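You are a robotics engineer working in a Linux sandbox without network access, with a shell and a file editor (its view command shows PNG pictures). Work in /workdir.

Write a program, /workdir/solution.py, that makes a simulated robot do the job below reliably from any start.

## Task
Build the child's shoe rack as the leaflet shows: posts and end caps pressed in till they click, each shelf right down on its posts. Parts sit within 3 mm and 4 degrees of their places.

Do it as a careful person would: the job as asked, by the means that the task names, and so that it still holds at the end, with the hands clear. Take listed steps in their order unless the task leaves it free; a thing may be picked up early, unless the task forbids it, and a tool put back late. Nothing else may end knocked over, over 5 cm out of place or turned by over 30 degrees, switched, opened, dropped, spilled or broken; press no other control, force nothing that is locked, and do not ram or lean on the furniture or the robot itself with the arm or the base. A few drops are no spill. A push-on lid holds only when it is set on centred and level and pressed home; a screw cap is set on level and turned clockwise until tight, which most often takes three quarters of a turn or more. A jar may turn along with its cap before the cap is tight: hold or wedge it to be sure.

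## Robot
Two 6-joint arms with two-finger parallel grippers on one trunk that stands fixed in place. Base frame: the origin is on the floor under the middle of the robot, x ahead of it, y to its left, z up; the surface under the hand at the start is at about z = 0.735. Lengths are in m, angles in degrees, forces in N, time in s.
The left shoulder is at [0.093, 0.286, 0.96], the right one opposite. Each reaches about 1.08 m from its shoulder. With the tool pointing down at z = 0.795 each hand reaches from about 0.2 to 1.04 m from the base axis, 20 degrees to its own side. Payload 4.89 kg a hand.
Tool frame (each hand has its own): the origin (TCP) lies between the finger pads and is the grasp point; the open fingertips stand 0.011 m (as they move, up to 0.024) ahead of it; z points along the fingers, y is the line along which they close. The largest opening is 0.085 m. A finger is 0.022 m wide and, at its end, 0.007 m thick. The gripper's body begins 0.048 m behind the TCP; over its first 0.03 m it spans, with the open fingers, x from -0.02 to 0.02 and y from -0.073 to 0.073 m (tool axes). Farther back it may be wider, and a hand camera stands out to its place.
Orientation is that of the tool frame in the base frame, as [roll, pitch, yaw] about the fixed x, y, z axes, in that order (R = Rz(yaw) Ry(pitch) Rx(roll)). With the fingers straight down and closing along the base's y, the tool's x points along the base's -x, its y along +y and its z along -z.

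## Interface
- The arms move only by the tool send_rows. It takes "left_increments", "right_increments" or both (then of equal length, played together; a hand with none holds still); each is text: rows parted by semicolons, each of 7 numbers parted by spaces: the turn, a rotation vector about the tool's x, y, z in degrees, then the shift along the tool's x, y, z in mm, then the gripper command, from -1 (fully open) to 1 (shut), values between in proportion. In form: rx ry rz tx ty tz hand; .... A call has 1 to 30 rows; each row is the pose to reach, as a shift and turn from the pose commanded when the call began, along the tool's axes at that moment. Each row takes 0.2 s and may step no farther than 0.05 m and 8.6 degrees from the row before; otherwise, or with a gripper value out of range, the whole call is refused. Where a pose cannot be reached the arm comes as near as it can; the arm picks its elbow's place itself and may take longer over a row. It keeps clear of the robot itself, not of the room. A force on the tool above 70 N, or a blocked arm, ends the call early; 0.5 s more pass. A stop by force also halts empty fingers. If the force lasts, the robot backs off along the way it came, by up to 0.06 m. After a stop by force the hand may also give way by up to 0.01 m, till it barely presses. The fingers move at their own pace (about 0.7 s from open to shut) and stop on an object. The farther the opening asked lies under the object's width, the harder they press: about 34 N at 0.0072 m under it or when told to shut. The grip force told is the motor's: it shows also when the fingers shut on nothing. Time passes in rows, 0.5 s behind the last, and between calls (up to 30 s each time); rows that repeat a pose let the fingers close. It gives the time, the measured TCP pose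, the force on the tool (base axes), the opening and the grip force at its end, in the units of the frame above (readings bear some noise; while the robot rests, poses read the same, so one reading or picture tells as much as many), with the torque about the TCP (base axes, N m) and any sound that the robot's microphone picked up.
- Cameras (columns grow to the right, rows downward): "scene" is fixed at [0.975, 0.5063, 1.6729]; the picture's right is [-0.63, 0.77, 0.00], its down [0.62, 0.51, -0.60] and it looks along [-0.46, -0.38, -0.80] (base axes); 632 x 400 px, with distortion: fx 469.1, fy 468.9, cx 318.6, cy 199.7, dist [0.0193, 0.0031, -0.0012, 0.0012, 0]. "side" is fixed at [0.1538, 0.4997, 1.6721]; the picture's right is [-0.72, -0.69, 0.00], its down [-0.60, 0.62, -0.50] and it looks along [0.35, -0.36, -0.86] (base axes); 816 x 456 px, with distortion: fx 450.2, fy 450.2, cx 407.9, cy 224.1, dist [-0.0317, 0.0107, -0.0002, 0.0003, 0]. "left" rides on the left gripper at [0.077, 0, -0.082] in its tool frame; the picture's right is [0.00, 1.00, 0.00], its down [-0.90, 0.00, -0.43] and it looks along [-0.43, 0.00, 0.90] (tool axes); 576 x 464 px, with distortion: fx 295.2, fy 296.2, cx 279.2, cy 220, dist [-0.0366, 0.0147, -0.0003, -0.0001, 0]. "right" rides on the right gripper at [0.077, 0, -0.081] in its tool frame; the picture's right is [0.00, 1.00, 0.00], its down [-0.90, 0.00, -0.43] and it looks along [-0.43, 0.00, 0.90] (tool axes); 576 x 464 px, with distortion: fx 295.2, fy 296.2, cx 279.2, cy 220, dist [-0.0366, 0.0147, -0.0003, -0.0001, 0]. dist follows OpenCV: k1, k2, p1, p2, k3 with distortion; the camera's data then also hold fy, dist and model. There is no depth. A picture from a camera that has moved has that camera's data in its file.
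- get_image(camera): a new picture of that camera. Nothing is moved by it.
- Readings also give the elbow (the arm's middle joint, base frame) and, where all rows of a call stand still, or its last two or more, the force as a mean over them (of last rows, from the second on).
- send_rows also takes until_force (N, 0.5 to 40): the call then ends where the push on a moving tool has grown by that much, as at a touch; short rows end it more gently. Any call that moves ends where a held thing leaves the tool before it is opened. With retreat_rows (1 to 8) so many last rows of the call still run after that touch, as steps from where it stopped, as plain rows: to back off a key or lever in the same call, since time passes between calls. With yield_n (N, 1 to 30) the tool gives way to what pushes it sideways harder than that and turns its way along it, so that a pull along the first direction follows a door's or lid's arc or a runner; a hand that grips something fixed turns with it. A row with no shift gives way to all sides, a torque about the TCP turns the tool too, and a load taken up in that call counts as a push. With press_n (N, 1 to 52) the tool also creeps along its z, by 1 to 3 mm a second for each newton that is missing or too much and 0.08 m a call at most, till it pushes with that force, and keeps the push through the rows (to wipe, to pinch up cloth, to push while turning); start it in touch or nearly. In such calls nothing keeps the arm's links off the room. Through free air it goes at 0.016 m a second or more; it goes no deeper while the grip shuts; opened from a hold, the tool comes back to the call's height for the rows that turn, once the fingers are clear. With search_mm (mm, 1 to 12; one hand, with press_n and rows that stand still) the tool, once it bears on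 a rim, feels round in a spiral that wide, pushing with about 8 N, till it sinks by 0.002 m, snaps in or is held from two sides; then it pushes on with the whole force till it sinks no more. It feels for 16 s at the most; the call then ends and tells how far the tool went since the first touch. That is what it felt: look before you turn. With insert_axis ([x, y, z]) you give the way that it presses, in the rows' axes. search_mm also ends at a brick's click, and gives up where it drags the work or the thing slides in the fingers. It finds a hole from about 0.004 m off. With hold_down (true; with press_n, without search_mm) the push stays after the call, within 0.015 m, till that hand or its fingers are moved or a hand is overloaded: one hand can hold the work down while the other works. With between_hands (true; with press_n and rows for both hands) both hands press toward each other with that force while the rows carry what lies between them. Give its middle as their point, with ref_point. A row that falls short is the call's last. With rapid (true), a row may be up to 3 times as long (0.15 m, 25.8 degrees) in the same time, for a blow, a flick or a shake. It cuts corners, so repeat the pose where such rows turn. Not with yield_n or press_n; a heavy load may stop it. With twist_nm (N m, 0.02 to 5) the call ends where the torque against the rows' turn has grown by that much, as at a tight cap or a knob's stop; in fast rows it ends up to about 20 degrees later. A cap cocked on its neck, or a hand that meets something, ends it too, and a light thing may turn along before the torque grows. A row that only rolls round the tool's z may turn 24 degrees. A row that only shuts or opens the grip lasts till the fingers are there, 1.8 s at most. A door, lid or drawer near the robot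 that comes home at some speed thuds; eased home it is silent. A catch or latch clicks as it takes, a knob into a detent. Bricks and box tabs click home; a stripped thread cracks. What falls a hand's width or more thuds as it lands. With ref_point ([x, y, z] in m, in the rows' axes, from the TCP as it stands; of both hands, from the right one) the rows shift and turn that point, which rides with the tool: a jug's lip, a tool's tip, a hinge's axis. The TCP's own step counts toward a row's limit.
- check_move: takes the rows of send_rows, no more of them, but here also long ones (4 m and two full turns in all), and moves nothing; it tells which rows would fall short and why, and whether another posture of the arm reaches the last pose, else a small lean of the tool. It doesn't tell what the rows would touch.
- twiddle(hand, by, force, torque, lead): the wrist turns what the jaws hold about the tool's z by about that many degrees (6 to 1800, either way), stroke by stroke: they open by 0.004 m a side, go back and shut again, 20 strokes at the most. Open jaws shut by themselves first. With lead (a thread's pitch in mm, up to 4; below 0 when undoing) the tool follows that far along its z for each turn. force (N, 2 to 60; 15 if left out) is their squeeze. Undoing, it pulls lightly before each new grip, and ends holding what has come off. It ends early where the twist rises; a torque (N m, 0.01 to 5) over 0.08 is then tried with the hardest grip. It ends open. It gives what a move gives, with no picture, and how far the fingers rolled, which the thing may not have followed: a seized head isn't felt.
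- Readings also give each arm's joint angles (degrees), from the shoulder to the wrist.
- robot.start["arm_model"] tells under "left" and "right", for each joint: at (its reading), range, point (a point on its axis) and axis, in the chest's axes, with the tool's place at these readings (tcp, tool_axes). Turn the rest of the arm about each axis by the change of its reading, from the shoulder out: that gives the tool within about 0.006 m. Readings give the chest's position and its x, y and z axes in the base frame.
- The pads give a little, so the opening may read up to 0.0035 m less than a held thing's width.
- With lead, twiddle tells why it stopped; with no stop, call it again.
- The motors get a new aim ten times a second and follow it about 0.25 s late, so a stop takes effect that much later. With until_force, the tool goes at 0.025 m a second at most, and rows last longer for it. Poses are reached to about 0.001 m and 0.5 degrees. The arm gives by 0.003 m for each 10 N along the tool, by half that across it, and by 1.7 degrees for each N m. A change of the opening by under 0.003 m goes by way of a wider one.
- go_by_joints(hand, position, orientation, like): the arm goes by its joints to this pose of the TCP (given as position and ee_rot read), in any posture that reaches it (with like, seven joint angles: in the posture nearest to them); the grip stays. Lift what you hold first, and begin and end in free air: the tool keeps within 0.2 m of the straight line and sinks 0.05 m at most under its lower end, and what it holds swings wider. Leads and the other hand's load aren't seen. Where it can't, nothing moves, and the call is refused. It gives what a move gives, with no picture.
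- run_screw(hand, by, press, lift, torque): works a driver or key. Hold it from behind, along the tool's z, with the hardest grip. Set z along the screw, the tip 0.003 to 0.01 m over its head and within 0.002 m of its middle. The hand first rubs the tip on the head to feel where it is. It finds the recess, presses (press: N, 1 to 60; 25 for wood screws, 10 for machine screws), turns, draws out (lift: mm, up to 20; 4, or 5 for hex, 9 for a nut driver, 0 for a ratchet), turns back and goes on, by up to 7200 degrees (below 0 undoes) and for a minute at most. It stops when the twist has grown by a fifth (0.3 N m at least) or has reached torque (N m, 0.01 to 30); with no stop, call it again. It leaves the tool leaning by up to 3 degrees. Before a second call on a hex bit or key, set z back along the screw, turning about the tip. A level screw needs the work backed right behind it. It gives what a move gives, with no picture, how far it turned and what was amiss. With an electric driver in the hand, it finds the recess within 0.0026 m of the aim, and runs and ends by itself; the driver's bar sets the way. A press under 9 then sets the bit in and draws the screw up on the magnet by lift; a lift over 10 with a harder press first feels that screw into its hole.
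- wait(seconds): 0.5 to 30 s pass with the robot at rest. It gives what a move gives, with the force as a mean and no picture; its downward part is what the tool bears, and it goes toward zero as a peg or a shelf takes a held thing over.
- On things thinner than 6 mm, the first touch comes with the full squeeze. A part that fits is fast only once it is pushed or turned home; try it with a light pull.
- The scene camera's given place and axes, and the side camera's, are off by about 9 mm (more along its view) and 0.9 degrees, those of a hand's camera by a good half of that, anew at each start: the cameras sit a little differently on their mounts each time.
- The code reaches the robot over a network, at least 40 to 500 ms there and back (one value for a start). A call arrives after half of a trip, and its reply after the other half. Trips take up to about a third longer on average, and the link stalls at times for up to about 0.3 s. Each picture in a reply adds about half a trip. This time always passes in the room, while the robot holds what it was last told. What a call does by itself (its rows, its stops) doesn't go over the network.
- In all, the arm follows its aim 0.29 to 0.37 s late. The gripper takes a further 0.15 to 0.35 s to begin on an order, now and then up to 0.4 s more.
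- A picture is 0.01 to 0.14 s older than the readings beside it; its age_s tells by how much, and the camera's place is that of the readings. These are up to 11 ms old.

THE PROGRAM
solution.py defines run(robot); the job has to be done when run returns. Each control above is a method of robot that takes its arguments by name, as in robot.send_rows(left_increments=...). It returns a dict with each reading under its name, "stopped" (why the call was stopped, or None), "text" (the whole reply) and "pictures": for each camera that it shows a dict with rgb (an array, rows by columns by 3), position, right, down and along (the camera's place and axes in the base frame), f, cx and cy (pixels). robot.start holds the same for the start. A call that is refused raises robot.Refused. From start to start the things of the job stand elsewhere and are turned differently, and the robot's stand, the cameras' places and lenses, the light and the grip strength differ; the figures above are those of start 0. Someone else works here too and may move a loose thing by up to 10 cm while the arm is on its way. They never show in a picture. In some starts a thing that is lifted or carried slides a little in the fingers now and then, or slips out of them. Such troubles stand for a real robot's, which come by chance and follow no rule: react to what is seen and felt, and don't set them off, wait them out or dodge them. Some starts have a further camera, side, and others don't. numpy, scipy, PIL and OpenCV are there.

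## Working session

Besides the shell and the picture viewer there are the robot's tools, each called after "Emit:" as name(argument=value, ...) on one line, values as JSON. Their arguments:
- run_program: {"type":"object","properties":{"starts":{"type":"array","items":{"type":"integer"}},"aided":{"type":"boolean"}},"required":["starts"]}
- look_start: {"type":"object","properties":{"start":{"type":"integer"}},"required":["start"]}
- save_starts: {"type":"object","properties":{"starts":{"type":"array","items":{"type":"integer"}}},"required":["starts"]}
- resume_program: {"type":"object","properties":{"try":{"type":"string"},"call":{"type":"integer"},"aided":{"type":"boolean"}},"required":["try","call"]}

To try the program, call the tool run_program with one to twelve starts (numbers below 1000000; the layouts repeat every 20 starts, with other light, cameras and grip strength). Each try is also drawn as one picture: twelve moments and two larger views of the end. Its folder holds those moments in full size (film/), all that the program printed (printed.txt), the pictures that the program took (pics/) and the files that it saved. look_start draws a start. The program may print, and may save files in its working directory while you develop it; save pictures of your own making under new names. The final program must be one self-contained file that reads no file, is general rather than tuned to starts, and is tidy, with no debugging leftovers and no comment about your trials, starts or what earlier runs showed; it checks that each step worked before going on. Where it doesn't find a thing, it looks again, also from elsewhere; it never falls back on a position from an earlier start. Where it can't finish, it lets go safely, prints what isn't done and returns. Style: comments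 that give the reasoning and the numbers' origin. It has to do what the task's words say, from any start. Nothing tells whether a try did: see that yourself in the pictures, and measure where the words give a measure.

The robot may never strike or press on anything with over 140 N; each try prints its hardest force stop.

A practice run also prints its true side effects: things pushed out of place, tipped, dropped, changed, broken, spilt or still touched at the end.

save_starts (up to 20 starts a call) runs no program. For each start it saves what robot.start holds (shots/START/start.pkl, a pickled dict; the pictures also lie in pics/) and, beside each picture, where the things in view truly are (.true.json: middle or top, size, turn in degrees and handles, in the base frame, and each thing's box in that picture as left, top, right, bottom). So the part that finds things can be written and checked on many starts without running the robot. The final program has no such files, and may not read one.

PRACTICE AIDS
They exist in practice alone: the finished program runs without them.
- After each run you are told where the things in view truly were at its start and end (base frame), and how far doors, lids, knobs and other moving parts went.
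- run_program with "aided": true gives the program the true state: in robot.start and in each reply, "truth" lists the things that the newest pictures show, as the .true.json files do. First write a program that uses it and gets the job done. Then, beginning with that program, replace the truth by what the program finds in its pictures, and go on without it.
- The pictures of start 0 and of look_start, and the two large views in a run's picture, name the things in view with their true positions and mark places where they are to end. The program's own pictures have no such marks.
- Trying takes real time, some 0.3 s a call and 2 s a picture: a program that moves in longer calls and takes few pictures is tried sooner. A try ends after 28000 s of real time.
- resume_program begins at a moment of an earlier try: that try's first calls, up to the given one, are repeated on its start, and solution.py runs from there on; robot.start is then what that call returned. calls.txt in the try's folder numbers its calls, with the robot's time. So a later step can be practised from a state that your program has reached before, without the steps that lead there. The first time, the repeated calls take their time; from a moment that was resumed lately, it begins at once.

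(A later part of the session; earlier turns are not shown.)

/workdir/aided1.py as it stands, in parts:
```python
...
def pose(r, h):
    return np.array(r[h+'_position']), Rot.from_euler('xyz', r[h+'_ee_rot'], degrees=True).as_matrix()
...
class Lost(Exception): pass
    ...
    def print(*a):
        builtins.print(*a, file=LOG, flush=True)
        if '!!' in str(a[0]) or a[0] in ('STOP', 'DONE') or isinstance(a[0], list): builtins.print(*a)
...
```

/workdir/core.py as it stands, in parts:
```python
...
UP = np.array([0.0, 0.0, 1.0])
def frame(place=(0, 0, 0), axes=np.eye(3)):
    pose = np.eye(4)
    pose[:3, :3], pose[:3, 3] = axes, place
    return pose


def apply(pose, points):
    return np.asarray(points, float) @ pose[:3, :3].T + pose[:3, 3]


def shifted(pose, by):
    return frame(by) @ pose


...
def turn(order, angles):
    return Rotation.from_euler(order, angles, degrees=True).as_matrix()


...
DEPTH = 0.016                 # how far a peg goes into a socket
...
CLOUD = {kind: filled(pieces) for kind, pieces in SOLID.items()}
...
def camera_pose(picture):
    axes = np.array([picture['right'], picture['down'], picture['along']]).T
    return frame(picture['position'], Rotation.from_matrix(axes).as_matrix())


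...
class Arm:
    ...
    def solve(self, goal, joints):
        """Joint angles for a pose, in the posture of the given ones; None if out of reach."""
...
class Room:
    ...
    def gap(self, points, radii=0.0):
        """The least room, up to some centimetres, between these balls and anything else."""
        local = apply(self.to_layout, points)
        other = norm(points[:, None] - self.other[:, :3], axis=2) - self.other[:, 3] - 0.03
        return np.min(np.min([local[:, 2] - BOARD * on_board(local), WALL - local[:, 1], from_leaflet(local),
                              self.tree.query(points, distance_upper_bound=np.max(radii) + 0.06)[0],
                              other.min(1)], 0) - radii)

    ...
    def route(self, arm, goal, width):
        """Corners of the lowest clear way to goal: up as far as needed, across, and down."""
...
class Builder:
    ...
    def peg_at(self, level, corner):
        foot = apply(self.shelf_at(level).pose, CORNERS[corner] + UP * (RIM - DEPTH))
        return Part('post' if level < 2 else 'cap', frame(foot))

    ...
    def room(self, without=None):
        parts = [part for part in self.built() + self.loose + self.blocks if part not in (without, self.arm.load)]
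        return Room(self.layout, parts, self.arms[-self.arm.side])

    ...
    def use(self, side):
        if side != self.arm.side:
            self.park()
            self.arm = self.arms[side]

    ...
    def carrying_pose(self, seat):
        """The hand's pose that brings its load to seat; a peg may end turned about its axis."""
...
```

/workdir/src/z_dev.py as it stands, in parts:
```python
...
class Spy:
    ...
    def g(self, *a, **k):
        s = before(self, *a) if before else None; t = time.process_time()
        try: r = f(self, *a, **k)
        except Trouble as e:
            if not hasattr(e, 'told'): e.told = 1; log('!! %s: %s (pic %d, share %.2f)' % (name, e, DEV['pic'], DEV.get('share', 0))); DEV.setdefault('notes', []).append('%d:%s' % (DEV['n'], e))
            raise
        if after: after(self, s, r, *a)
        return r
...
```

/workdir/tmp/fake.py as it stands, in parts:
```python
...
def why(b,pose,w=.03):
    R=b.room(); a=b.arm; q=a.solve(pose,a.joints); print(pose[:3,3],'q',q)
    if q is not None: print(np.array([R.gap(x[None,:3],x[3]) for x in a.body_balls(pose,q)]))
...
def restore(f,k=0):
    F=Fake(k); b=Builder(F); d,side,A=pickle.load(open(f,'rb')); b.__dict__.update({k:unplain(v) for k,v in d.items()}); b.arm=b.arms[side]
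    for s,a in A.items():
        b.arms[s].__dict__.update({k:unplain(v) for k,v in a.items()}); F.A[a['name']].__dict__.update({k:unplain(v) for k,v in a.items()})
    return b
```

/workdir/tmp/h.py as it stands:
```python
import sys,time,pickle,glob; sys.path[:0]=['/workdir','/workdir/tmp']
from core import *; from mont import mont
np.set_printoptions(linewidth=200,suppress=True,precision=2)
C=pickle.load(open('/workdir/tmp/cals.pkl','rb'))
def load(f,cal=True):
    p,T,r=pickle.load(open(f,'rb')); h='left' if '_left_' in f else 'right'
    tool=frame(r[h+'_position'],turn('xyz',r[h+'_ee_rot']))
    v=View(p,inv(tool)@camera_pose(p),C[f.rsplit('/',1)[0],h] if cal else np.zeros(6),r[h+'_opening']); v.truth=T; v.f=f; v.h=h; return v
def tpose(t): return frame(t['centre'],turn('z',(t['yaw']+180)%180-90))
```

```bash
cd /workdir && cat src/d_task.py
```

```text
# ------------------------------------------------------------------ the job

# The point of each part that the fingers take, and how far before the TCP it then lies.
# A post is held 0.015 under its top, so that the finger links pass over its neighbours;
# a cap by the very tips, which must not reach below its head; a shelf by its middle slat.
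HOLD = {'post': (0.125, 0.0), 'cap': (0.0205, 0.02), 'shelf': (0.0062, 0.006)}
APPROACH_WIDTH = {'post': 0.036, 'cap': 0.04, 'shelf': 0.029}
LOOK_WIDTH = 0.03             # nearly shut fingers hide the least of a picture
STANDOFF = 0.05               # height over the grasp from which a part is looked at
# How a held part may have moved since the last look, along and about the tool's axes.
# The pads centre it in y; it slides along z and pivots about y.
PLAY = {'post': (0.001, 0.001, 0.003, 0.3, 1.5, 0.001),
        'cap': (0.001, 0.001, 0.002, 0.1, 0.2, 0.001),
        'shelf': (0.002, 0.001, 0.004, 1, 1, 1)}
LEVEL_SHELF = (0.01, 0.01, 0.001, 0.05, 0.05, 3)
# A mouth takes in what is aimed within 0.002. After a miss the aim is measured anew and then
# varied, first along the tool's x: there the camera's slanting view is the least sure.
AIMS = [(0, 0), (0, 0), (0.0017, 0), (-0.0017, 0), (0, 0.0017), (0, -0.0017), (0.0034, 0), (-0.0034, 0)]


def hold_pose(part, axes):
    height, ahead = HOLD[part.kind]
    return frame(apply(part.pose, UP * height) - axes[:, 2] * ahead, axes)


def moved(before, after, kind):
    """How far the part's outermost points lie apart in two poses."""
    points = CORNERS if kind == 'shelf' else [UP * 0, UP * LENGTH[kind]]
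    return norm(apply(before, points) - apply(after, points), axis=1).max()


class Builder:
    """Knows where the parts lie and what has been built, and does the steps."""

    def __init__(self, robot):
        self.robot = robot
        self.arms = {1: Arm(robot, 'left'), -1: Arm(robot, 'right')}
        self.arm = self.arms[1]               # the one at work; the other waits aside
        # Until the kit has been seen, the table between the hands is the place to look at.
        self.layout = frame((*(self.arms[1].pose + self.arms[-1].pose)[:2, 3] / 2, TABLE))
        self.rack = None                      # pose of the bottom shelf
        self.level = 0                        # index of the top shelf so far
        self.fitted = set()                   # (level, corner) of the pegs that are home
        self.loose, self.blocks = [], []

    # ---- what stands where

    def shelf_at(self, level):
        return Part(SHELVES[level], shifted(self.rack, UP * STOREY * level))

    def peg_at(self, level, corner):
        foot = apply(self.shelf_at(level).pose, CORNERS[corner] + UP * (RIM - DEPTH))
        return Part('post' if level < 2 else 'cap', frame(foot))

    def empty_sockets(self):
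        return [corner for corner in range(4) if (self.level, corner) not in self.fitted]

    def built(self):
        if self.rack is None:
            return []
        return [self.shelf_at(k) for k in range(self.level + 1)] + [self.peg_at(*key) for key in self.fitted]

    def room(self, without=None):
        parts = [part for part in self.built() + self.loose + self.blocks if part not in (without, self.arm.load)]
        return Room(self.layout, parts, self.arms[-self.arm.side])

    def side_of(self, point):
        return 1 if apply(inv(self.layout), point)[1] > 0 else -1

    # ---- getting about

    def travel(self, goal, width=None):
        """Take the working hand to goal by a clear way; False if there is none."""
        arm = self.arm
        corners = self.room().route(arm, goal, arm.opening if arm.load else max(width, arm.opening))
        if corners is None:
            return False
        if not arm.load:
            arm.width = width
        arm.move(*corners, stride=CARRY if arm.load else 0.04)
        if norm(arm.pose[:3, 3] - goal[:3, 3]) > 0.012:
            raise Trouble('the hand was stopped on its way')
        return True

    def park(self):
        """Beside the board's end, above the finished rack, and short of the wall."""
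        for x in (-0.1, -0.05, 0.0):
            if self.travel(frame(apply(self.layout, (x, 0.36 * self.arm.side, 0.45)), down()), LOOK_WIDTH):
                return

    def use(self, side):
        if side != self.arm.side:
            self.park()
            self.arm = self.arms[side]

    def look_at(self, point, distance, axes):
        """A view with point in its middle, or None if the hand cannot go there."""
        camera = axes @ self.arm.mount[:3]
        goal = frame(point - camera[:, 2] * distance - camera[:, 3], axes)
        return self.arm.look() if self.travel(goal, LOOK_WIDTH) else None

    def look_down_at(self, point, distance):
        """The camera leans 25 degrees, so at a pitch of 25 it looks straight down."""
        for farther, pitch in itertools.product((0, 0.1, 0.2), (25, 10, 40)):
            view = self.look_at(point, distance + farther, down(0, pitch))
            if view:
                return view
        raise Trouble('no place to look from')

    # ---- finding things

    def locate_shelf(self, view, shelf, free=range(4), least=0.5):
        """Measure a level shelf; if it isn't where it was, search round about."""
        pose, share = fit([view], marks(shelf, free), shelf.pose, LEVEL_SHELF)
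        if share < 0.8:   # a fit one slat off still explains half of the outline
            guess = search_shelf(view, shelf.name, shelf.middle, (0.3, 0.3))
            other = fit([view], marks(shelf, free), guess, LEVEL_SHELF)
            if other[1] > share + 0.05:
                pose, share = other
        if share < least:
            raise Trouble(f'the {shelf.name} shelf is not clearly seen')
        shelf.pose = frame(pose[:3, 3], turn('z', heading(pose)))

    def locate_rack(self, view):
        top = self.shelf_at(self.level)
        self.locate_shelf(view, top, self.empty_sockets(), 0.4)
        self.rack = shifted(top.pose, -UP * STOREY * self.level)

    def find_shelves(self):
        """Find the three shelves on the board; the bottom one stays where it is."""
        for x, y in ((0, 0), (0, 0), (0, 0.2), (0, -0.2), (0.15, 0), (-0.12, 0)):
            view = self.look_down_at(apply(self.layout, (x, y, 0)), 0.58)
            middle = np.array([*view.place[:2], TABLE + BOARD + RIM])
            found = [fit([view], marks(Part(name, None)), search_shelf(view, name, middle),
                         (0.01, 0.01, 0.01, 0.05, 0.05, 3), reaches=(7, 5, 3, 2)) for name in SHELVES]
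            if found[0][1] > 0.5:
                self.rack = found[0][0]
                self.layout = frame(self.rack[:3, 3] - UP * (RIM + BOARD), turn('z', heading(self.rack)))
            if min(share for _, share in found) > 0.5:
                self.loose = [Part(name, pose) for name, (pose, _) in zip(SHELVES[1:], found[1:])]
                return
        raise Trouble('the three shelves were not found')

    def calibrate(self):
        """Measure how this hand's camera sits on its mount, and how high the shelves lie.

        It is off by some 5 mm and half a degree, and a socket needs 2 mm. Only the true
        mounting lets the shelves lie still between views with the hand turned and tipped.
        """
        arm = self.arm
        for _ in range(3):
            views = [self.look_at(apply(self.layout, (x, y * arm.side, 0.03)), 0.37, down(yaw, pitch))
                     for x, y, yaw, pitch in ((-0.03, 0.2, 0, 35), (0, 0.1, 60 * arm.side, 5), (0, 0, 0, -8),
                                              (0, 0, -60 * arm.side, 5), (0, 0, 0, 25))]
            views = [view for view in views if view]
            shelves = [self.shelf_at(0)] + [part for part in self.loose if part.kind == 'shelf']
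            pairs = list(itertools.product(views, range(len(shelves))))

            def shelf_pose(x, k):
                return shelves[k].pose @ twist([*x[7 + 3 * k:9 + 3 * k], x[6], 0, 0, x[9 + 3 * k]])

            sights = [(view, pieces, cue, lambda x, view=view, k=k: inv(view.told @ twist(x[:6])) @ shelf_pose(x, k))
                      for view, k in pairs for pieces, cue in marks(shelves[k])]
            spread = [0.005] * 3 + [0.01] * 3 + [0.01] + [0.01, 0.01, 0.03] * len(shelves)
            x, tally = track(sights, spread, (15, 11, 8, 5, 3, 2))
            hits, visible = tally[::2].T
            if len(views) >= 4 and np.all((hits > 0.5 * visible) | (visible < 150)):
                arm.camera_error = x[:6]
                for k, shelf in enumerate(shelves):
                    shelf.pose = shelf_pose(x, k)
                self.rack = shelves[0].pose
                self.layout[2, 3] = self.rack[2, 3] - RIM - BOARD
                return
            self.find_shelves()   # one of them has been moved meanwhile
        raise Trouble(f'the {arm.name} camera could not be calibrated')

    def survey(self):
        """Two views from above of the working hand's half of the board."""
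        return [self.look_down_at(apply(self.layout, (x, y * self.arm.side, 0)), 0.52)
                for x, y in ((-0.04, 0.08), (0.03, 0.27))]

    def find_upright(self, views, kind, floors):
        """Pegs that stand at one of these heights: spots that two views show in the same place."""
        height = LENGTH['post'] if kind == 'post' else 0.023
        spots, found = [], []
        for floor in floors:
            corner, size = window(apply(self.layout, (0, 0, floor + height)), (0.4, 0.7))
            scores = np.nan_to_num([spot_scores(view, kind, corner, size) for view in views])
            spots += peaks(np.sort(scores, 0)[-2], corner, 0.25, 0.02)
        for _, spot in sorted(spots, key=lambda spot: -spot[0])[:30]:
            part = Part(kind, frame(spot - UP * height))
            local = apply(inv(self.layout), part.pose[:3, 3])
            if local[0] < TABLE_EDGE or from_leaflet(local) < 0 or any(
                    norm(part.middle - other.middle) < 0.02 for other in found + self.built()):
                continue
            part.pose, share = fit(views, marks(part)[:1], part.pose, (0.003, 0.003, 0.002, 0.01, 0.01, 0.01), reaches=(3, 2))
            if share > 0.55:
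                found.append(part)
        return found

    def take_stock(self):
        """Calibrate both cameras and find every part of the kit."""
        for arm in self.arms.values():   # above the leaflet before any move sideways
            arm.rise(max(0, TABLE + 0.42 - arm.pose[2, 3]), 0.04)
        self.arm = self.arms[-1]
        self.use(1)
        self.find_shelves()
        views = []
        for side in (1, -1):
            self.use(side)
            self.calibrate()
            views += self.survey()
        posts = self.find_upright(views, 'post', [BOARD + BLOCK_FLOOR])[:8]
        self.loose += posts + self.find_upright(views, 'cap', [BOARD])[:4]
        for side in (1, -1):   # each row of posts stands in a block
            feet = np.array([post.pose[:3, 3] for post in posts if self.side_of(post.middle) == side])
            if len(feet) > 1:
                row = feet[feet[:, 1].argmax()] - feet[feet[:, 1].argmin()]
                self.blocks.append(Part('block', frame(feet.mean(0) - UP * BLOCK_FLOOR, swing((0, 1, 0), row / norm(row)))))

    def locate(self, view, part):
        """Measure a loose part from close by, wherever within 0.12 it now is."""
        if part.kind == 'shelf':
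            return self.locate_shelf(view, part)
        height = LENGTH['post'] if part.kind == 'post' else 0.023
        corner, size = window(apply(part.pose, UP * height), (0.14, 0.14))
        others = [other.middle for other in self.loose + self.built() if other is not part]
        guesses = [shifted(part.pose, spot - apply(part.pose, UP * height))
                   for _, spot in peaks(spot_scores(view, part.kind, corner, size), corner, 0.2, 0.02)]
        guesses = [guess for guess in guesses if norm(Part(part.kind, guess).middle - others, axis=1).min() > 0.015]
        for guess in sorted(guesses, key=lambda guess: moved(guess, part.pose, part.kind))[:3] + [part.pose]:
            pose, share = fit([view], marks(part)[:1], guess, (0.004, 0.004, 0.0005, 0.01, 0.01, 0.01))
            if share > 0.65:
                part.pose = pose
                return
        raise Trouble(f'the {part.name} is not where it was')

    def inspect(self):
        """Look at the part in the fingers, which may have slid or pivoted, and update grip.

        Gives the view, with what the part covers marked as hidden.
        """
        arm, part = self.arm, self.arm.load
        view = arm.look()
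        looks = [(SOLID['cap'], 'any')] if part.kind == 'cap' else marks(part)
        pose = view.tool @ arm.grip
        pose = likeliest([view], looks, [shifted(pose, -UP * slide) for slide in np.arange(-0.005, 0.0165, 0.001)])
        if part.kind == 'post':
            pose = likeliest([view], looks, [view.tool @ twist([0, 0, 0, 0, angle, 0]) @ inv(view.tool) @ pose
                                             for angle in np.radians([0, -1, 1, -2, 2, -3, 3, -4, 4])])
        part.pose, share = fit([view], looks, pose, PLAY[part.kind], view.tool, (4, 3, 2))
        if share < 0.4:
            raise Trouble(f'the {part.name} lies badly in the fingers')
        arm.grip = inv(view.tool) @ part.pose
        view.cover(view.hidden, SOLID[part.kind], view.eye @ part.pose)
        view.hidden = cv2.dilate(view.hidden, np.ones((5, 5)))
        return view

    # ---- handling

    def grasp_axes(self, part):
        """The least turned and tipped hand that can come straight down on an upright part."""
        if part.kind == 'shelf':
            choices = [down(heading(part.pose) + yaw) for yaw in (0, 180, -180)]
        else:   # next to the rack the wrist must lean away from it
            choices = [turn('z', bearing) @ turn('y', -lean) @ down(yaw - bearing)
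                       for _, lean, bearing, yaw in sorted(
                           (lean * 3 + abs(yaw) + abs(bearing), lean, bearing, yaw)
                           for lean in (0, 15, 25, 35) for bearing in ((0, 50, -50, 90, -90) if lean else (0,))
                           for yaw in (0, 25, -25, 50, -50, 90, -90))]
        room = self.room(part)
        for margin in (0.006, 0.003, 0.0005):
            for axes in choices:
                hold = hold_pose(part, axes)
                heights = (0, 0.015, 0.03, 0.05, 0.08, 0.12, 0.16, 0.2, 0.25, 0.3)
                if room.allows(self.arm, [shifted(hold, UP * h) for h in heights], margin if part.kind == 'cap' else margin / 2,
                               APPROACH_WIDTH[part.kind]) is not None:
                    return axes
        raise Trouble(f'there is no room to grasp the {part.name}')

    def pick(self, part):
        """Grasp a part once two looks in a row have shown it in the same place."""
        arm, width = self.arm, APPROACH_WIDTH[part.kind]
        for _ in range(6):
            axes, before = self.grasp_axes(part), part.pose
            if not self.travel(shifted(hold_pose(part, axes), UP * STANDOFF), width):
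                raise Trouble(f'there is no clear way to the {part.name}')
            self.locate(arm.look(), part)
            if moved(before, part.pose, part.kind) > 0.004:
                continue
            before = part.pose
            if part.kind == 'shelf':
                axes = turn('z', (heading(part.pose) - heading(frame(axes=axes)) + 90) % 180 - 90) @ axes
            arm.settle(shifted(hold_pose(part, axes), UP * 0.04))
            self.locate(arm.look(), part)
            if moved(before, part.pose, part.kind) < 0.002:
                break
        else:
            raise Trouble(f'the {part.name} does not lie still')
        hold = hold_pose(part, axes)
        arm.move(hold, stride=0.005, until_force=10)
        if arm.pose[2, 3] > hold[2, 3] + 0.003:
            raise Trouble(f'the fingers met something on their way to the {part.name}')
        arm.grip = inv(arm.pose) @ part.pose
        arm.set_fingers(0)
        if abs(arm.opening - WIDTH[part.kind]) > 0.003:
            raise Trouble(f'the fingers closed to {arm.opening:.3f} on the {part.name}')
        arm.load = part
        arm.grip[1, 3] -= apply(arm.grip, UP * HOLD[part.kind][0])[1]   # the pads have centred it
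        arm.rise(0.03)
        self.inspect()

    def release(self):
        arm = self.arm
        kind, arm.load = arm.load.kind, None
        arm.set_fingers(APPROACH_WIDTH[kind])
        arm.rise(STANDOFF)

    def carrying_pose(self, seat):
        """The hand's pose that brings its load to seat; a peg may end turned about its axis."""
        arm = self.arm
        now = arm.pose @ arm.grip
        if arm.load.kind == 'shelf':
            seat = seat @ frame(axes=turn('z', 180 * (now[:3, 0] @ seat[:3, 0] < 0)))
        else:
            seat = frame(seat[:3, 3], swing(now[:3, 2], UP) @ now[:3, :3])
        return seat @ inv(arm.grip)

    def push(self, home, forces):
        """Lower the hand toward the height home, and give how far above it the hand ends.

        A chamfer can stop a push that would go on, so it is repeated while it gains way.
        The fingers hold about 23 N along a post; the forces stay below that.
        """
        arm = self.arm
        arm.sounds = ''
        for count, force in enumerate(forces):
            before = arm.pose[2, 3]
            arm.move(shifted(arm.pose, UP * (home - 0.012 - before)), stride=SLOW, until_force=force)
            short = arm.pose[2, 3] - home
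            if self.clicked() or (count and short > DEPTH / 2 and before - arm.pose[2, 3] < 0.001):
                break
        return short

    def clicked(self):
        return 'snap' in self.arm.sounds or 'click' in self.arm.sounds

    def insert(self, seat_now):
        """Bring the load over its seat (a function of the rack's pose) and push it in."""
        arm, part = self.arm, self.arm.load
        leading = apply(arm.grip, CORNERS if part.kind == 'shelf' else [UP * 0])
        for aim in AIMS:
            # A peg waits 0.02 beyond its socket, so as not to hide it from the camera.
            hover = shifted(self.carrying_pose(seat_now()), UP * (DEPTH + 0.028))
            back = np.r_[hover[:2, 0], 0] / norm(hover[:2, 0])
            if not self.travel(shifted(hover, -0.02 * back * (part.kind != 'shelf'))):
                raise Trouble(f'there is no clear way for the {part.name}')
            self.locate_rack(self.inspect())
            offset = aim[0] * back + aim[1] * np.cross(UP, back)
            for _ in range(3):
                leading = apply(arm.grip, CORNERS if part.kind == 'shelf' else [UP * 0])
                home = shifted(self.carrying_pose(seat_now()), offset)
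                arm.settle(shifted(home, UP * (DEPTH + 0.004)), leading, 0.001 if part.kind == 'shelf' else 0.0006)
                before = arm.grip
                self.inspect()
                if moved(before, arm.grip, part.kind) < 0.002:
                    break
            if self.push(self.carrying_pose(seat_now())[2, 3], (10, 13, 16, 19)) < DEPTH / 3 or self.clicked():
                return
            arm.rise(0.025)
            self.inspect()
        raise Trouble(f'the {part.name} does not go in')

    def press(self, point, force):
        """Press with the shut fingertips on point; gives how far above it they stop."""
        arm = self.arm
        tip = frame(point + UP * 0.0244, down())
        if not self.travel(shifted(tip, UP * 0.022), 0):
            raise Trouble('there is no room to press')
        arm.settle(shifted(tip, UP * 0.015), within=0.0015)
        for _ in range(2):
            arm.move(shifted(arm.pose, -UP * 0.03), stride=SLOW, until_force=force)
            if self.clicked():
                break
        short = arm.pose[2, 3] - tip[2, 3]
        arm.rise(0.03)
        return short

    # ---- the steps

    def fit_peg(self):
        """Put a post or cap into the next empty socket: the working hand's side first, far before near."""
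        kind = self.peg_at(self.level, 0).kind
        corner = min(self.empty_sockets(), key=lambda k: (CORNERS[k][1] * self.arm.side < 0, k))
        socket = self.peg_at(self.level, corner).middle
        pegs = [part for part in self.loose if part.kind == kind]
        if not pegs:
            raise Trouble(f'no loose {kind} is to be seen')
        part = min(pegs, key=lambda peg: abs(peg.middle[1] - socket[1] - 0.08 * self.side_of(socket)))
        self.use(self.side_of(socket + part.middle - self.layout[:3, 3]))
        self.pick(part)
        self.insert(lambda: self.peg_at(self.level, corner).pose)
        self.loose.remove(part)
        self.fitted.add((self.level, corner))
        self.release()
        if not self.clicked():   # it is in, and a push from above can be harder than the grip allows
            short = self.press(apply(self.peg_at(self.level, corner).pose, UP * LENGTH[kind]), 30)
            if not self.clicked() and short > 0.002:
                raise Trouble(f'a {kind} stands {short * 1000:.0f} mm proud and has not clicked')

    def fit_shelf(self):
        """Put the next shelf on the four posts and see that it is right down."""
        part = next(part for part in self.loose if part.name == SHELVES[self.level + 1])
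        self.use(self.side_of(part.middle))
        view = self.look_down_at(self.shelf_at(self.level + 1).middle, 0.26)
        self.locate_rack(view)
        # The shelf must meet the posts' tops, which may stand a little off their feet.
        tops = [lathe([(0.0078, DEPTH - RIM)], corner) for corner in CORNERS]
        seat = self.shelf_at(self.level + 1).pose
        offset = inv(seat) @ fit([view], [(tops, 'dark')], seat, (0.002, 0.002, 0.0003, 0.01, 0.01, 0.5), reaches=(4, 2))[0]
        self.locate_shelf(self.look_down_at(part.middle, 0.3), part)
        self.pick(part)
        self.insert(lambda: self.shelf_at(self.level + 1).pose @ offset)
        self.loose.remove(part)
        self.level += 1
        self.release()
        for _ in range(3):
            seat = self.shelf_at(self.level)
            pose, share = fit([self.look_down_at(seat.middle, 0.22)], marks(seat), seat.pose, (0.003, 0.003, 0.005, 2, 2, 1))
            proud = apply(pose, CORNERS)[:, 2] - seat.middle[2]
            if share > 0.6 and proud.max() < 0.0025:
                return
            self.press(apply(pose, CORNERS[proud.argmax()] + UP * RIM), 25)
        raise Trouble(f'the {seat.name} shelf is not right down on its posts')

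    def build(self):
        self.take_stock()
        while self.empty_sockets() or self.level < 2:
            if self.empty_sockets():
                self.fit_peg()
            else:
                self.fit_shelf()
        self.park()


def run(robot):
    builder = Builder(robot)
    try:
        builder.build()
        print('The shoe rack is built.')
    except (Trouble, robot.Refused) as trouble:
        print('Not done:', trouble)
```

```bash
cd /workdir && cat src/z_dev.py && cat tmp/fake.py
```

```text
# ---- development hooks (not part of the final program)
import pickle, time, traceback, builtins
LOG = open('log.txt', 'w'); DEV = dict(t=0, n=0, pic=-1, truth=None, arm=None)
np.set_printoptions(linewidth=220, suppress=True, precision=1)
def log(*a): builtins.print('%6.1f #%d' % (DEV['t'], DEV['n']), *a, file=LOG, flush=True)
class Spy:
    def __init__(s, r): s.r = r; s.start = r.start; s.Refused = r.Refused
    def __getattr__(s, name):
        def f(**kw):
            r = getattr(s.r, name)(**kw); DEV['n'] += 1; DEV['t'] = r.get('time_s', DEV['t'])
            if r.get('truth'): DEV['truth'] = r['truth']
            if name == 'check_move': log('   check', r['text'][:300])
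            elif r.get('stopped') or r.get('heard'):
                h = 'left' if 'left_increments' in kw else 'right'
                log('   ', h[0], (np.array(r.get(h + '_position', [0])) * 1e3), r.get(h + '_force'), r.get(h + '_opening'), kw.get('until_force'), (r.get('stopped') or '')[:14 if 'until_force' in kw else 160], r.get('heard') or '')
            if name == 'get_image':
                a = DEV['b'].arms[1 if kw['camera'] == 'left' else -1]; DEV['pic'] += 1; p = dict(r['pictures'][kw['camera']])
                p['rgb'] = cv2.imencode('.webp', p['rgb'], [cv2.IMWRITE_WEBP_QUALITY, 101])[1] if False else None
                pickle.dump(dict(pic=p, mount=a.mount, error=a.camera_error, opening=a.opening, truth=r.get('truth'), n=DEV['n'], hand=a.name), open('v%03d.pkl' % DEV['pic'], 'wb'))
            return r
        return f
def versus(part):
    if not DEV['truth'] or part is None: return ''
    L = [t for t in DEV['truth'] if {'post': 'steel'}.get(part.name, part.name) in t['name']]
    if not L: return ''
    t = min(L, key=lambda t: norm(part.middle - t['centre'])); return 'vs truth %s tilt %d' % ((part.middle - t['centre']) * 1e3, t['tilt'])
def say(p): return '%s %s yaw %.1f tilt %.1f %s' % (p.name, p.middle * 1e3, heading(p.pose), tilt(p.pose), versus(p))
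_fit = fit
def fit(*a, **k):
    r = _fit(*a, **k); DEV['share'] = r[1]; return r
_track = track
def track(s, spread, reaches):
    r = _track(s, spread, reaches)
    if len(spread) > 6: log('cal', r[0][:3] * 1e3, np.degrees(r[0][3:6]) * 10, 'z %.1f' % (r[0][6] * 1e3), [(round(h / v, 2)) for h, v in r[1][::2].tolist() if v >= 150])
    return r
def wrap(cls, name, before=None, after=None):
    if not hasattr(cls, name): return
    f = getattr(cls, name)
    def g(self, *a, **k):
        s = before(self, *a) if before else None; t = time.process_time()
        try: r = f(self, *a, **k)
        except Trouble as e:
            if not hasattr(e, 'told'): e.told = 1; log('!! %s: %s (pic %d, share %.2f)' % (name, e, DEV['pic'], DEV.get('share', 0))); DEV.setdefault('notes', []).append('%d:%s' % (DEV['n'], e))
            raise
        if after: after(self, s, r, *a)
        return r
    setattr(cls, name, g)
def save(b, tag):
    log('==', tag, 'level', b.level, len(b.fitted))
    pickle.dump(({k: v for k, v in b.__dict__.items() if k not in ('robot', 'arms', 'arm')}, b.arm.side, {s: {k: v for k, v in a.__dict__.items() if k != 'robot'} for s, a in b.arms.items()}) and dump(b), open('s%03d.pkl' % DEV['n'], 'wb'))
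def plain(v):
    if isinstance(v, Part): return ('PART', v.name, v.pose)
    return [plain(x) for x in v] if isinstance(v, list) else v
def unplain(v):
    if isinstance(v, tuple) and len(v) and isinstance(v[0], str) and v[0] == 'PART': return Part(v[1], v[2])
    return [unplain(x) for x in v] if isinstance(v, list) else v
def dump(b): return ({k: plain(v) for k, v in b.__dict__.items() if k not in ('robot', 'arms', 'arm')}, b.arm.side, {s: {k: plain(v) for k, v in a.__dict__.items() if k != 'robot'} for s, a in b.arms.items()})
_init = Builder.__init__
def init(self, robot): DEV['b'] = self; _init(self, robot)
Builder.__init__ = init
for n in ('fit_peg', 'fit_shelf', 'recover', 'stand_up'): wrap(Builder, n, lambda b, *a, n=n: save(b, n))
wrap(Builder, 'take_stock', after=lambda b, s, r, *a: [log('  ', say(p)) for p in b.built() + b.loose + b.blocks])
wrap(Builder, 'search', after=lambda b, s, r, *a: [log('  ', say(p)) for p in b.loose])
wrap(Builder, 'locate', after=lambda b, s, r, v, p: log('  locate p%d %.2f' % (DEV['pic'], DEV['share']), say(p)))
wrap(Builder, 'locate_rack', lambda b, v: b.rack, lambda b, s, r, v: log('  rack p%d %.2f d' % (DEV['pic'], DEV['share']), (b.rack - s)[:3, 3] * 1e3, say(b.shelf_at(b.level))))
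wrap(Builder, 'inspect', lambda b: b.arm.grip, lambda b, s, r: log('  held p%d %.2f d' % (DEV['pic'], DEV['share']), (b.arm.grip - s)[:3, 3] * 1e3, say(b.arm.load), 'SLID' * int(abs(b.arm.grip - s)[2, 3] > .002)))
wrap(Builder, 'grasp_axes', after=lambda b, s, r, *a: log('  axes', Rotation.from_matrix(r @ np.diag([-1., 1, -1])).as_euler('xyz', degrees=True)))
wrap(Builder, 'push', after=lambda b, s, r, *a: log('  push short %.1f' % (r * 1e3), b.arm.sounds, 'MISS' * int(r > DEPTH / 3)))
wrap(Builder, 'press', after=lambda b, s, r, *a: log('  PRESS short %.1f' % (r * 1e3), b.arm.sounds))
wrap(Arm, 'settle', lambda a, *r: DEV['n'], lambda a, s, r, goal, pts=((0, 0, 0),), *x: log('  settle', DEV['n'] - s, 'miss %.1f' % (norm((apply(goal, pts) - apply(a.pose, pts))[:, :2], axis=1).max() * 1e3)))
for n in ('pick', 'insert', 'travel', 'calibrate', 'find_shelves'): wrap(Builder, n)
_run = run
def run(robot):
    t = time.process_time()
    try: _run(Spy(robot))
    except Exception: log(traceback.format_exc()); builtins.print(traceback.format_exc()[-400:])
    log('end cpu %.0f' % (time.process_time() - t)); builtins.print(*DEV.get('notes', [])[:6], sep='; ')
from h import *
class Fake:
    class Refused(Exception): pass
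    def __init__(s,k):
        s.start=pickle.load(open(f'/workdir/shots/{k}/start.pkl','rb')); s.r=dict(s.start); s.A={h:Arm(s,h) for h in('left','right')}
    def send_rows(s,**kw):
        h='left' if 'left_increments' in kw else 'right'; a=s.A[h]; T0=a.pose
        for row in kw[h+'_increments'].split(';'):
            v=np.array(row.split(),float); a.pose=T0@twist([*v[3:6]/1e3,*np.radians(v[:3])]); q=a.solve(a.pose,a.joints)
            if q is None: print('unreachable',a.pose[:3,3])
            else: a.joints=q
        s.r.update({h+'_position':a.pose[:3,3],h+'_ee_rot':Rotation.from_matrix(a.pose[:3,:3]).as_euler('xyz',degrees=True),h+'_joint angles':a.joints,h+'_opening':(1-v[6])/2*.085,'stopped':None}); return s.r
def why(b,pose,w=.03):
    R=b.room(); a=b.arm; q=a.solve(pose,a.joints); print(pose[:3,3],'q',q)
    if q is not None: print(np.array([R.gap(x[None,:3],x[3]) for x in a.body_balls(pose,q)]))
def unplain(v):
    if isinstance(v, tuple) and len(v) and isinstance(v[0], str) and v[0] == 'PART': return Part(v[1], v[2])
    return [unplain(x) for x in v] if isinstance(v, list) else v
def restore(f,k=0):
    F=Fake(k); b=Builder(F); d,side,A=pickle.load(open(f,'rb')); b.__dict__.update({k:unplain(v) for k,v in d.items()}); b.arm=b.arms[side]
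    for s,a in A.items():
        b.arms[s].__dict__.update({k:unplain(v) for k,v in a.items()}); F.A[a['name']].__dict__.update({k:unplain(v) for k,v in a.items()})
    return b
```

```bash
cd /workdir && tail -30 runs/014_start0/log.txt && ls runs/014_start0 | head -80 | tr '\n' ' ' && tail -8 runs/014_start0/calls.txt | cut -c1-300; cat tmp/h.py
```

```text
 144.4 #108   held p33 0.78 d [-4.  -0.1 -0.4] post [527.4 211.1 879.2] yaw 0.1 tilt 1.8 vs truth [0.4 0.1 0.2] tilt 2 
 144.4 #108   rack p33 0.88 d [0.5 0.4 0. ] blue [602.2  91.2 762.3] yaw -0.0 tilt 0.0 vs truth [ 0.2 -0.8  1.3] tilt 0
 147.2 #110   settle 2 miss 0.2
 147.2 #111   held p34 0.76 d [ 0.1 -0.   0.3] post [505.6 212.2 854.3] yaw 0.1 tilt 0.4 vs truth [ 0.6  0.2 -0.7] tilt 1 
 150.2 #112     l [503.2 212.4 889. ] [1.1, 1.1, 1.7] 0.0189 10 stopped in row snap
 150.2 #112   push short -1.2 snap 
 152.9 #114 == fit_shelf level 0 4
 155.0 #116   rack p35 0.94 d [-0.7 -0.2  0.3] blue [601.5  91.  762.6] yaw 0.2 tilt 0.0 vs truth [ 0.5 -1.   1.6] tilt 0
 157.8 #118   axes [0.  0.  0.1]
 160.4 #120   locate p37 0.88 yellow [497.3 395.  761.5] yaw 0.1 tilt 0.0 vs truth [ 0.3 -0.   0.5] tilt 0
 162.6 #122   settle 2 miss 0.5
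 162.6 #123   locate p38 0.89 yellow [497.7 394.8 761.6] yaw 0.1 tilt 0.0 vs truth [ 0.7 -0.2  0.6] tilt 0
 168.0 #127   held p39 0.83 d [ 0.5  0.3 -0.2] yellow [497.7 394.1 791.9] yaw -0.0 tilt 0.1 vs truth [0.7 0.1 0.9] tilt 0 
 174.2 #129   held p40 0.83 d [-0.4  0.2  0. ] yellow [603.1  92.  950.7] yaw 0.0 tilt 0.1 vs truth [0.1 0.  0.7] tilt 0 
 174.2 #129   rack p40 0.86 d [-0.2  0.1 -0.5] blue [601.3  91.1 762.2] yaw 0.2 tilt 0.0 vs truth [ 0.3 -0.9  1.2] tilt 0
 176.9 #131   settle 2 miss 0.5
 176.9 #132   held p41 0.85 d [-0.2 -0.  -0. ] yellow [601.7  90.7 926.4] yaw 0.0 tilt 0.2 vs truth [ 0.7 -0.3  0.4] tilt 0 
 180.0 #133     l [602.   91.3 917.2] [0.3, 0.7, -0.4] 0.0175 10 stopped in row 
 181.4 #134     l [601.9  91.3 917.2] [-0.1, -0.3, 1.3] 0.0175 13 stopped in row 
 183.0 #135     l [601.9  91.3 917.2] [0.2, 1.0, 1.3] 0.0175 16 stopped in row 
 184.6 #136     l [602.   91.3 917.2] [-0.2, 0.7, 1.0] 0.0175 19 stopped in row 
 184.6 #136   push short -0.5  
 189.7 #140 == fit_peg level 1 4
 192.9 #141   axes [0. 0. 0.]
 195.6 #143   locate p43 1.00 post [ 675.9 -218.2  817. ] yaw -0.0 tilt 0.0 vs truth [0.9 0.8 0. ] tilt 0
 197.8 #145   settle 2 miss 0.3
 197.8 #146   locate p44 0.98 post [ 675.6 -218.5  817.1] yaw -0.0 tilt 0.0 vs truth [0.6 0.5 0.1] tilt 0
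 203.3 #150   held p45 0.83 d [ 1.9 -0.2 -0.5] post [ 675.7 -218.3  848.8] yaw -0.0 tilt 0.8 vs truth [0.7 0.7 0.8] tilt 0 
 203.3 #150 !! insert: there is no clear way for the post (pic 45, share 0.83)
 203.3 #150 end cpu 9
calls.txt film film.png log.txt pics printed.txt s034.pkl s055.pkl s074.pkl s098.pkl s114.pkl s140.pkl solution.py v000.pkl v001.pkl v002.pkl v003.pkl v004.pkl v005.pkl v006.pkl v007.pkl v008.pkl v009.pkl v010.pkl v011.pkl v012.pkl v013.pkl v014.pkl v015.pkl v016.pkl v017.pkl v018.pkl v019.pkl v020.pkl v021.pkl v022.pkl v023.pkl v024.pkl v025.pkl v026.pkl v027.pkl v028.pkl v029.pkl v030.pkl v031.pkl v032.pkl v033.pkl v034.pkl v035.pkl v036.pkl v037.pkl v038.pkl v039.pkl v040.pkl v041.pkl v042.pkl v043.pkl v044.pkl v045.pkl 143 195.7 s get_image
144 196.8 s send_rows
145 197.8 s send_rows
146 198.0 s get_image
147 200.5 s send_rows
148 202.1 s send_rows
149 203.3 s send_rows
150 203.4 s get_image
import sys,time,pickle,glob; sys.path[:0]=['/workdir','/workdir/tmp']
from core import *; from mont import mont
np.set_printoptions(linewidth=200,suppress=True,precision=2)
C=pickle.load(open('/workdir/tmp/cals.pkl','rb'))
def load(f,cal=True):
    p,T,r=pickle.load(open(f,'rb')); h='left' if '_left_' in f else 'right'
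    tool=frame(r[h+'_position'],turn('xyz',r[h+'_ee_rot']))
    v=View(p,inv(tool)@camera_pose(p),C[f.rsplit('/',1)[0],h] if cal else np.zeros(6),r[h+'_opening']); v.truth=T; v.f=f; v.h=h; return v
def tpose(t): return frame(t['centre'],turn('z',(t['yaw']+180)%180-90))
```

```bash
cd /workdir && cat > tmp/t8.py <<'E'
from fake import *
b=restore('runs/014_start0/s140.pkl')
print([ (p.name,(p.middle*1e3).round()) for p in b.loose+b.blocks])
b.use(-1)
print('left',b.arms[1].pose[:3,3], b.arms[1].joints)
d=pickle.load(open('runs/014_start0/v045.pkl','rb')); tool=camera_pose(d['pic'])@inv(d['mount'])
a=b.arm; a.joints=a.solve(tool,a.joints); a.pose=tool; print(tool[:3,3],a.joints)
p=min(b.loose,key=lambda p:norm(p.middle-[.6757,-.2183,.817]))
p.pose=frame([.6757,-.2183,.8488-.07],turn('y',.8)); a.load=p; a.grip=inv(tool)@p.pose; a.opening=.0189
for c in range(4):
    hover=shifted(b.carrying_pose(b.peg_at(1,c).pose),UP*(DEPTH+.028)); back=np.r_[hover[:2,0],0]; g=shifted(hover,-.02*back)
    print(c,g[:3,3],b.room().route(a,g,.0189) is not None)
    R=b.room(); print(R.gap(apply(g,apply(a.grip,CLOUD['post']))), a.solve(g,a.joints))
    why(b,g)
E
cd tmp; cd ..; python3 tmp/t8.py; sed -n 136,143p runs/014_start0/calls.txt; grep -n "post\|cap" runs/014_start0/log.txt | head -14
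```

```text
[('red', array([ 497., -211.,  762.])), ('post', array([ 676., -270.,  817.])), ('post', array([ 676., -219.,  817.])), ('cap', array([447., 215., 760.])), ('cap', array([427.,   1., 760.])), ('cap', array([427.,  61., 760.])), ('cap', array([427., 121., 760.])), ('block', array([675., 403., 744.])), ('block', array([ 676., -192.,  744.]))]
left [0.5  0.44 1.19] [-21.03 -10.01   0.    92.72  82.72  90.   -21.03]
[ 0.68 -0.22  0.9 ] [  6.19  26.97   0.    92.83 120.07  90.11   6.01]
0 [ 0.72 -0.03  1.08] True
0.028004451428095045 [20.76 36.78  0.   51.03 88.79 90.46 20.58]
[ 0.72 -0.03  1.08] q [20.76 36.78  0.   51.03 88.79 90.46 20.58]
[0.5  0.5  0.43 0.37 0.3  0.24 0.27 0.25 0.24 0.24 0.15 0.16 0.18 0.21 0.23 0.22 0.13]
1 [0.72 0.21 1.08] False
0.028004451428095045 None
[0.72 0.21 1.08] q None
2 [ 0.52 -0.03  1.08] True
0.028004451428095045 [27.43 13.56  0.   84.82 99.29 90.57 27.25]
[ 0.52 -0.03  1.08] q [27.43 13.56  0.   84.82 99.29 90.57 27.25]
[0.58 0.57 0.55 0.52 0.46 0.39 0.34 0.4  0.32 0.31 0.32 0.33 0.35 0.34 0.39 0.38 0.29]
3 [0.52 0.21 1.08] True
0.028004451428095045 [44.11 40.99  0.   43.79 85.49 90.8  43.93]
[0.52 0.21 1.08] q [44.11 40.99  0.   43.79 85.49 90.8  43.93]
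[0.48 0.44 0.38 0.33 0.28 0.24 0.13 0.18 0.11 0.09 0.14 0.12 0.12 0.11 0.16 0.15 0.16]
136 184.6 s send_rows
137 186.7 s send_rows
138 188.1 s send_rows
139 189.7 s send_rows
140 189.8 s get_image
141 192.9 s send_rows
142 195.6 s send_rows
143 195.7 s get_image
6:  47.3 #34    post [674.8 350.4 818.6] yaw 0.0 tilt 0.0 vs truth [-0.2 -0.6  1.6] tilt 0
7:  47.3 #34    post [ 676.  -270.3  817.4] yaw 0.0 tilt 0.0 vs truth [1.  0.7 0.4] tilt 0
8:  47.3 #34    post [674.6 454.6 817.4] yaw 0.0 tilt 0.0 vs truth [-0.4 -0.4  0.4] tilt 0
9:  47.3 #34    post [ 675.7 -166.3  818.1] yaw 0.0 tilt 0.0 vs truth [0.7 0.7 1.1] tilt 0
10:  47.3 #34    post [ 676.3 -218.8  816.8] yaw 0.0 tilt 0.0 vs truth [ 1.3  0.2 -0.2] tilt 0
11:  47.3 #34    post [ 675.9 -114.5  817.8] yaw -0.0 tilt 0.0 vs truth [0.9 0.5 0.8] tilt 0
12:  47.3 #34    cap [446.9 215.1 760.4] yaw 0.0 tilt 0.0 vs truth [-0.1 -0.9  2.4] tilt 0
13:  47.3 #34    cap [427.1   1.4 760.1] yaw 0.0 tilt 0.0 vs truth [ 0.1 -0.6  2.1] tilt 0
14:  47.3 #34    cap [427.3  61.3 760.3] yaw 0.0 tilt 0.0 vs truth [ 0.3 -0.7  2.3] tilt 0
15:  47.3 #34    cap [427.1 121.2 760.1] yaw -0.0 tilt 0.0 vs truth [ 0.1 -0.8  2.1] tilt 0
20:  50.7 #36   locate p15 1.00 post [ 675.5 -114.2  817.9] yaw -0.0 tilt 0.0 vs truth [0.5 0.8 0.9] tilt 0
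22:  57.1 #43   locate p16 1.00 post [ 675.  -114.1  817.8] yaw -0.0 tilt 0.0 vs truth [0.  0.9 0.8] tilt 0
23:  62.7 #47   held p17 0.82 d [0.1 0.1 0.3] post [ 675.5 -113.3  847.4] yaw 0.0 tilt 0.4 vs truth [0.5 0.7 0.4] tilt 0 
24:  65.2 #49   held p18 0.90 d [-0.2  0.1 -0.2] post [717.1 -29.4 879.5] yaw 0.0 tilt 0.3 vs truth [0.1 0.6 0.5] tilt 0 
```

```bash
cd /workdir && python3 - <<'E'
import pickle,numpy as np
s=pickle.load(open('shots/0/start.pkl','rb'))
print(s['arm_model']['left']['range'], s['arm_model']['right']['range'])
print(np.array(s['arm_model']['left']['point']).round(3),np.array(s['arm_model']['left']['axis']).round(2))
print([k for k in s])
E
grep -h -i "left the\|slip" runs/012_start*/printed.txt runs/012_start*/*.txt | cut -c1-330 | sort -u | head; ls runs; ls runs/014_start0/pics | head -5
```

```text
[[-170.0, 170.0], [-95.0, 112.0], [0.0, 0.0], [2.0, 164.0], [-66.0, 273.0], [-170.0, 170.0], [-175.0, 175.0]] [[-170.0, 170.0], [-95.0, 112.0], [0.0, 0.0], [2.0, 164.0], [-66.0, 273.0], [-170.0, 170.0], [-175.0, 175.0]]
[[0.06  0.42  0.   ]
 [0.093 0.286 0.   ]
 [0.093 0.286 0.   ]
 [0.144 0.434 0.416]
 [0.51  0.524 0.31 ]
 [0.541 0.401 0.31 ]
 [0.638 0.425 0.21 ]] [[ 0.    0.   -1.  ]
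 [-0.24  0.97  0.  ]
 [ 0.    0.    0.  ]
 [-0.24  0.97  0.  ]
 [ 0.24 -0.97  0.  ]
 [ 0.97  0.24  0.  ]
 [-0.    0.    1.  ]]
['stopped', 'text', 'time_s', 'left_position', 'left_ee_rot', 'left_force', 'left_wrist_torque', 'left_opening', 'left_grasp_force', 'left_joint angles', 'left_elbow', 'right_position', 'right_ee_rot', 'right_force', 'right_wrist_torque', 'right_opening', 'right_grasp_force', 'right_joint angles', 'right_elbow', 'chest position', 'chest axes', 'pictures', 'arm_model']
   124.6 left [0.4976 0.3458 0.9122] [0.9, 0.4, 0.0] 0.0 stopped in row 10 (left hand): the held thing left the tool; the commanded pose is now the measured one None
   189.9 left [0.3758 0.1648 1.0747] [-0.7, -0.1, 0.1] 0.0001 stopped in row 10 (left hand): the held thing left the tool; the commanded pose is now the measured one thud
002_start0
003_start0
004_start0
005_start0
006_start1
006_start2
006_start3
006_start4
006_start5
006_start6
007_start4
008_start6
009_start2
010_start4
011_start2
012_start10
012_start11
012_start12
012_start13
012_start14
012_start15
012_start16
012_start17
012_start3
012_start7
012_start8
012_start9
013_start0
014_start0
000_left.json
000_left.png
000_right.json
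000_right.png
000_scene.json
```

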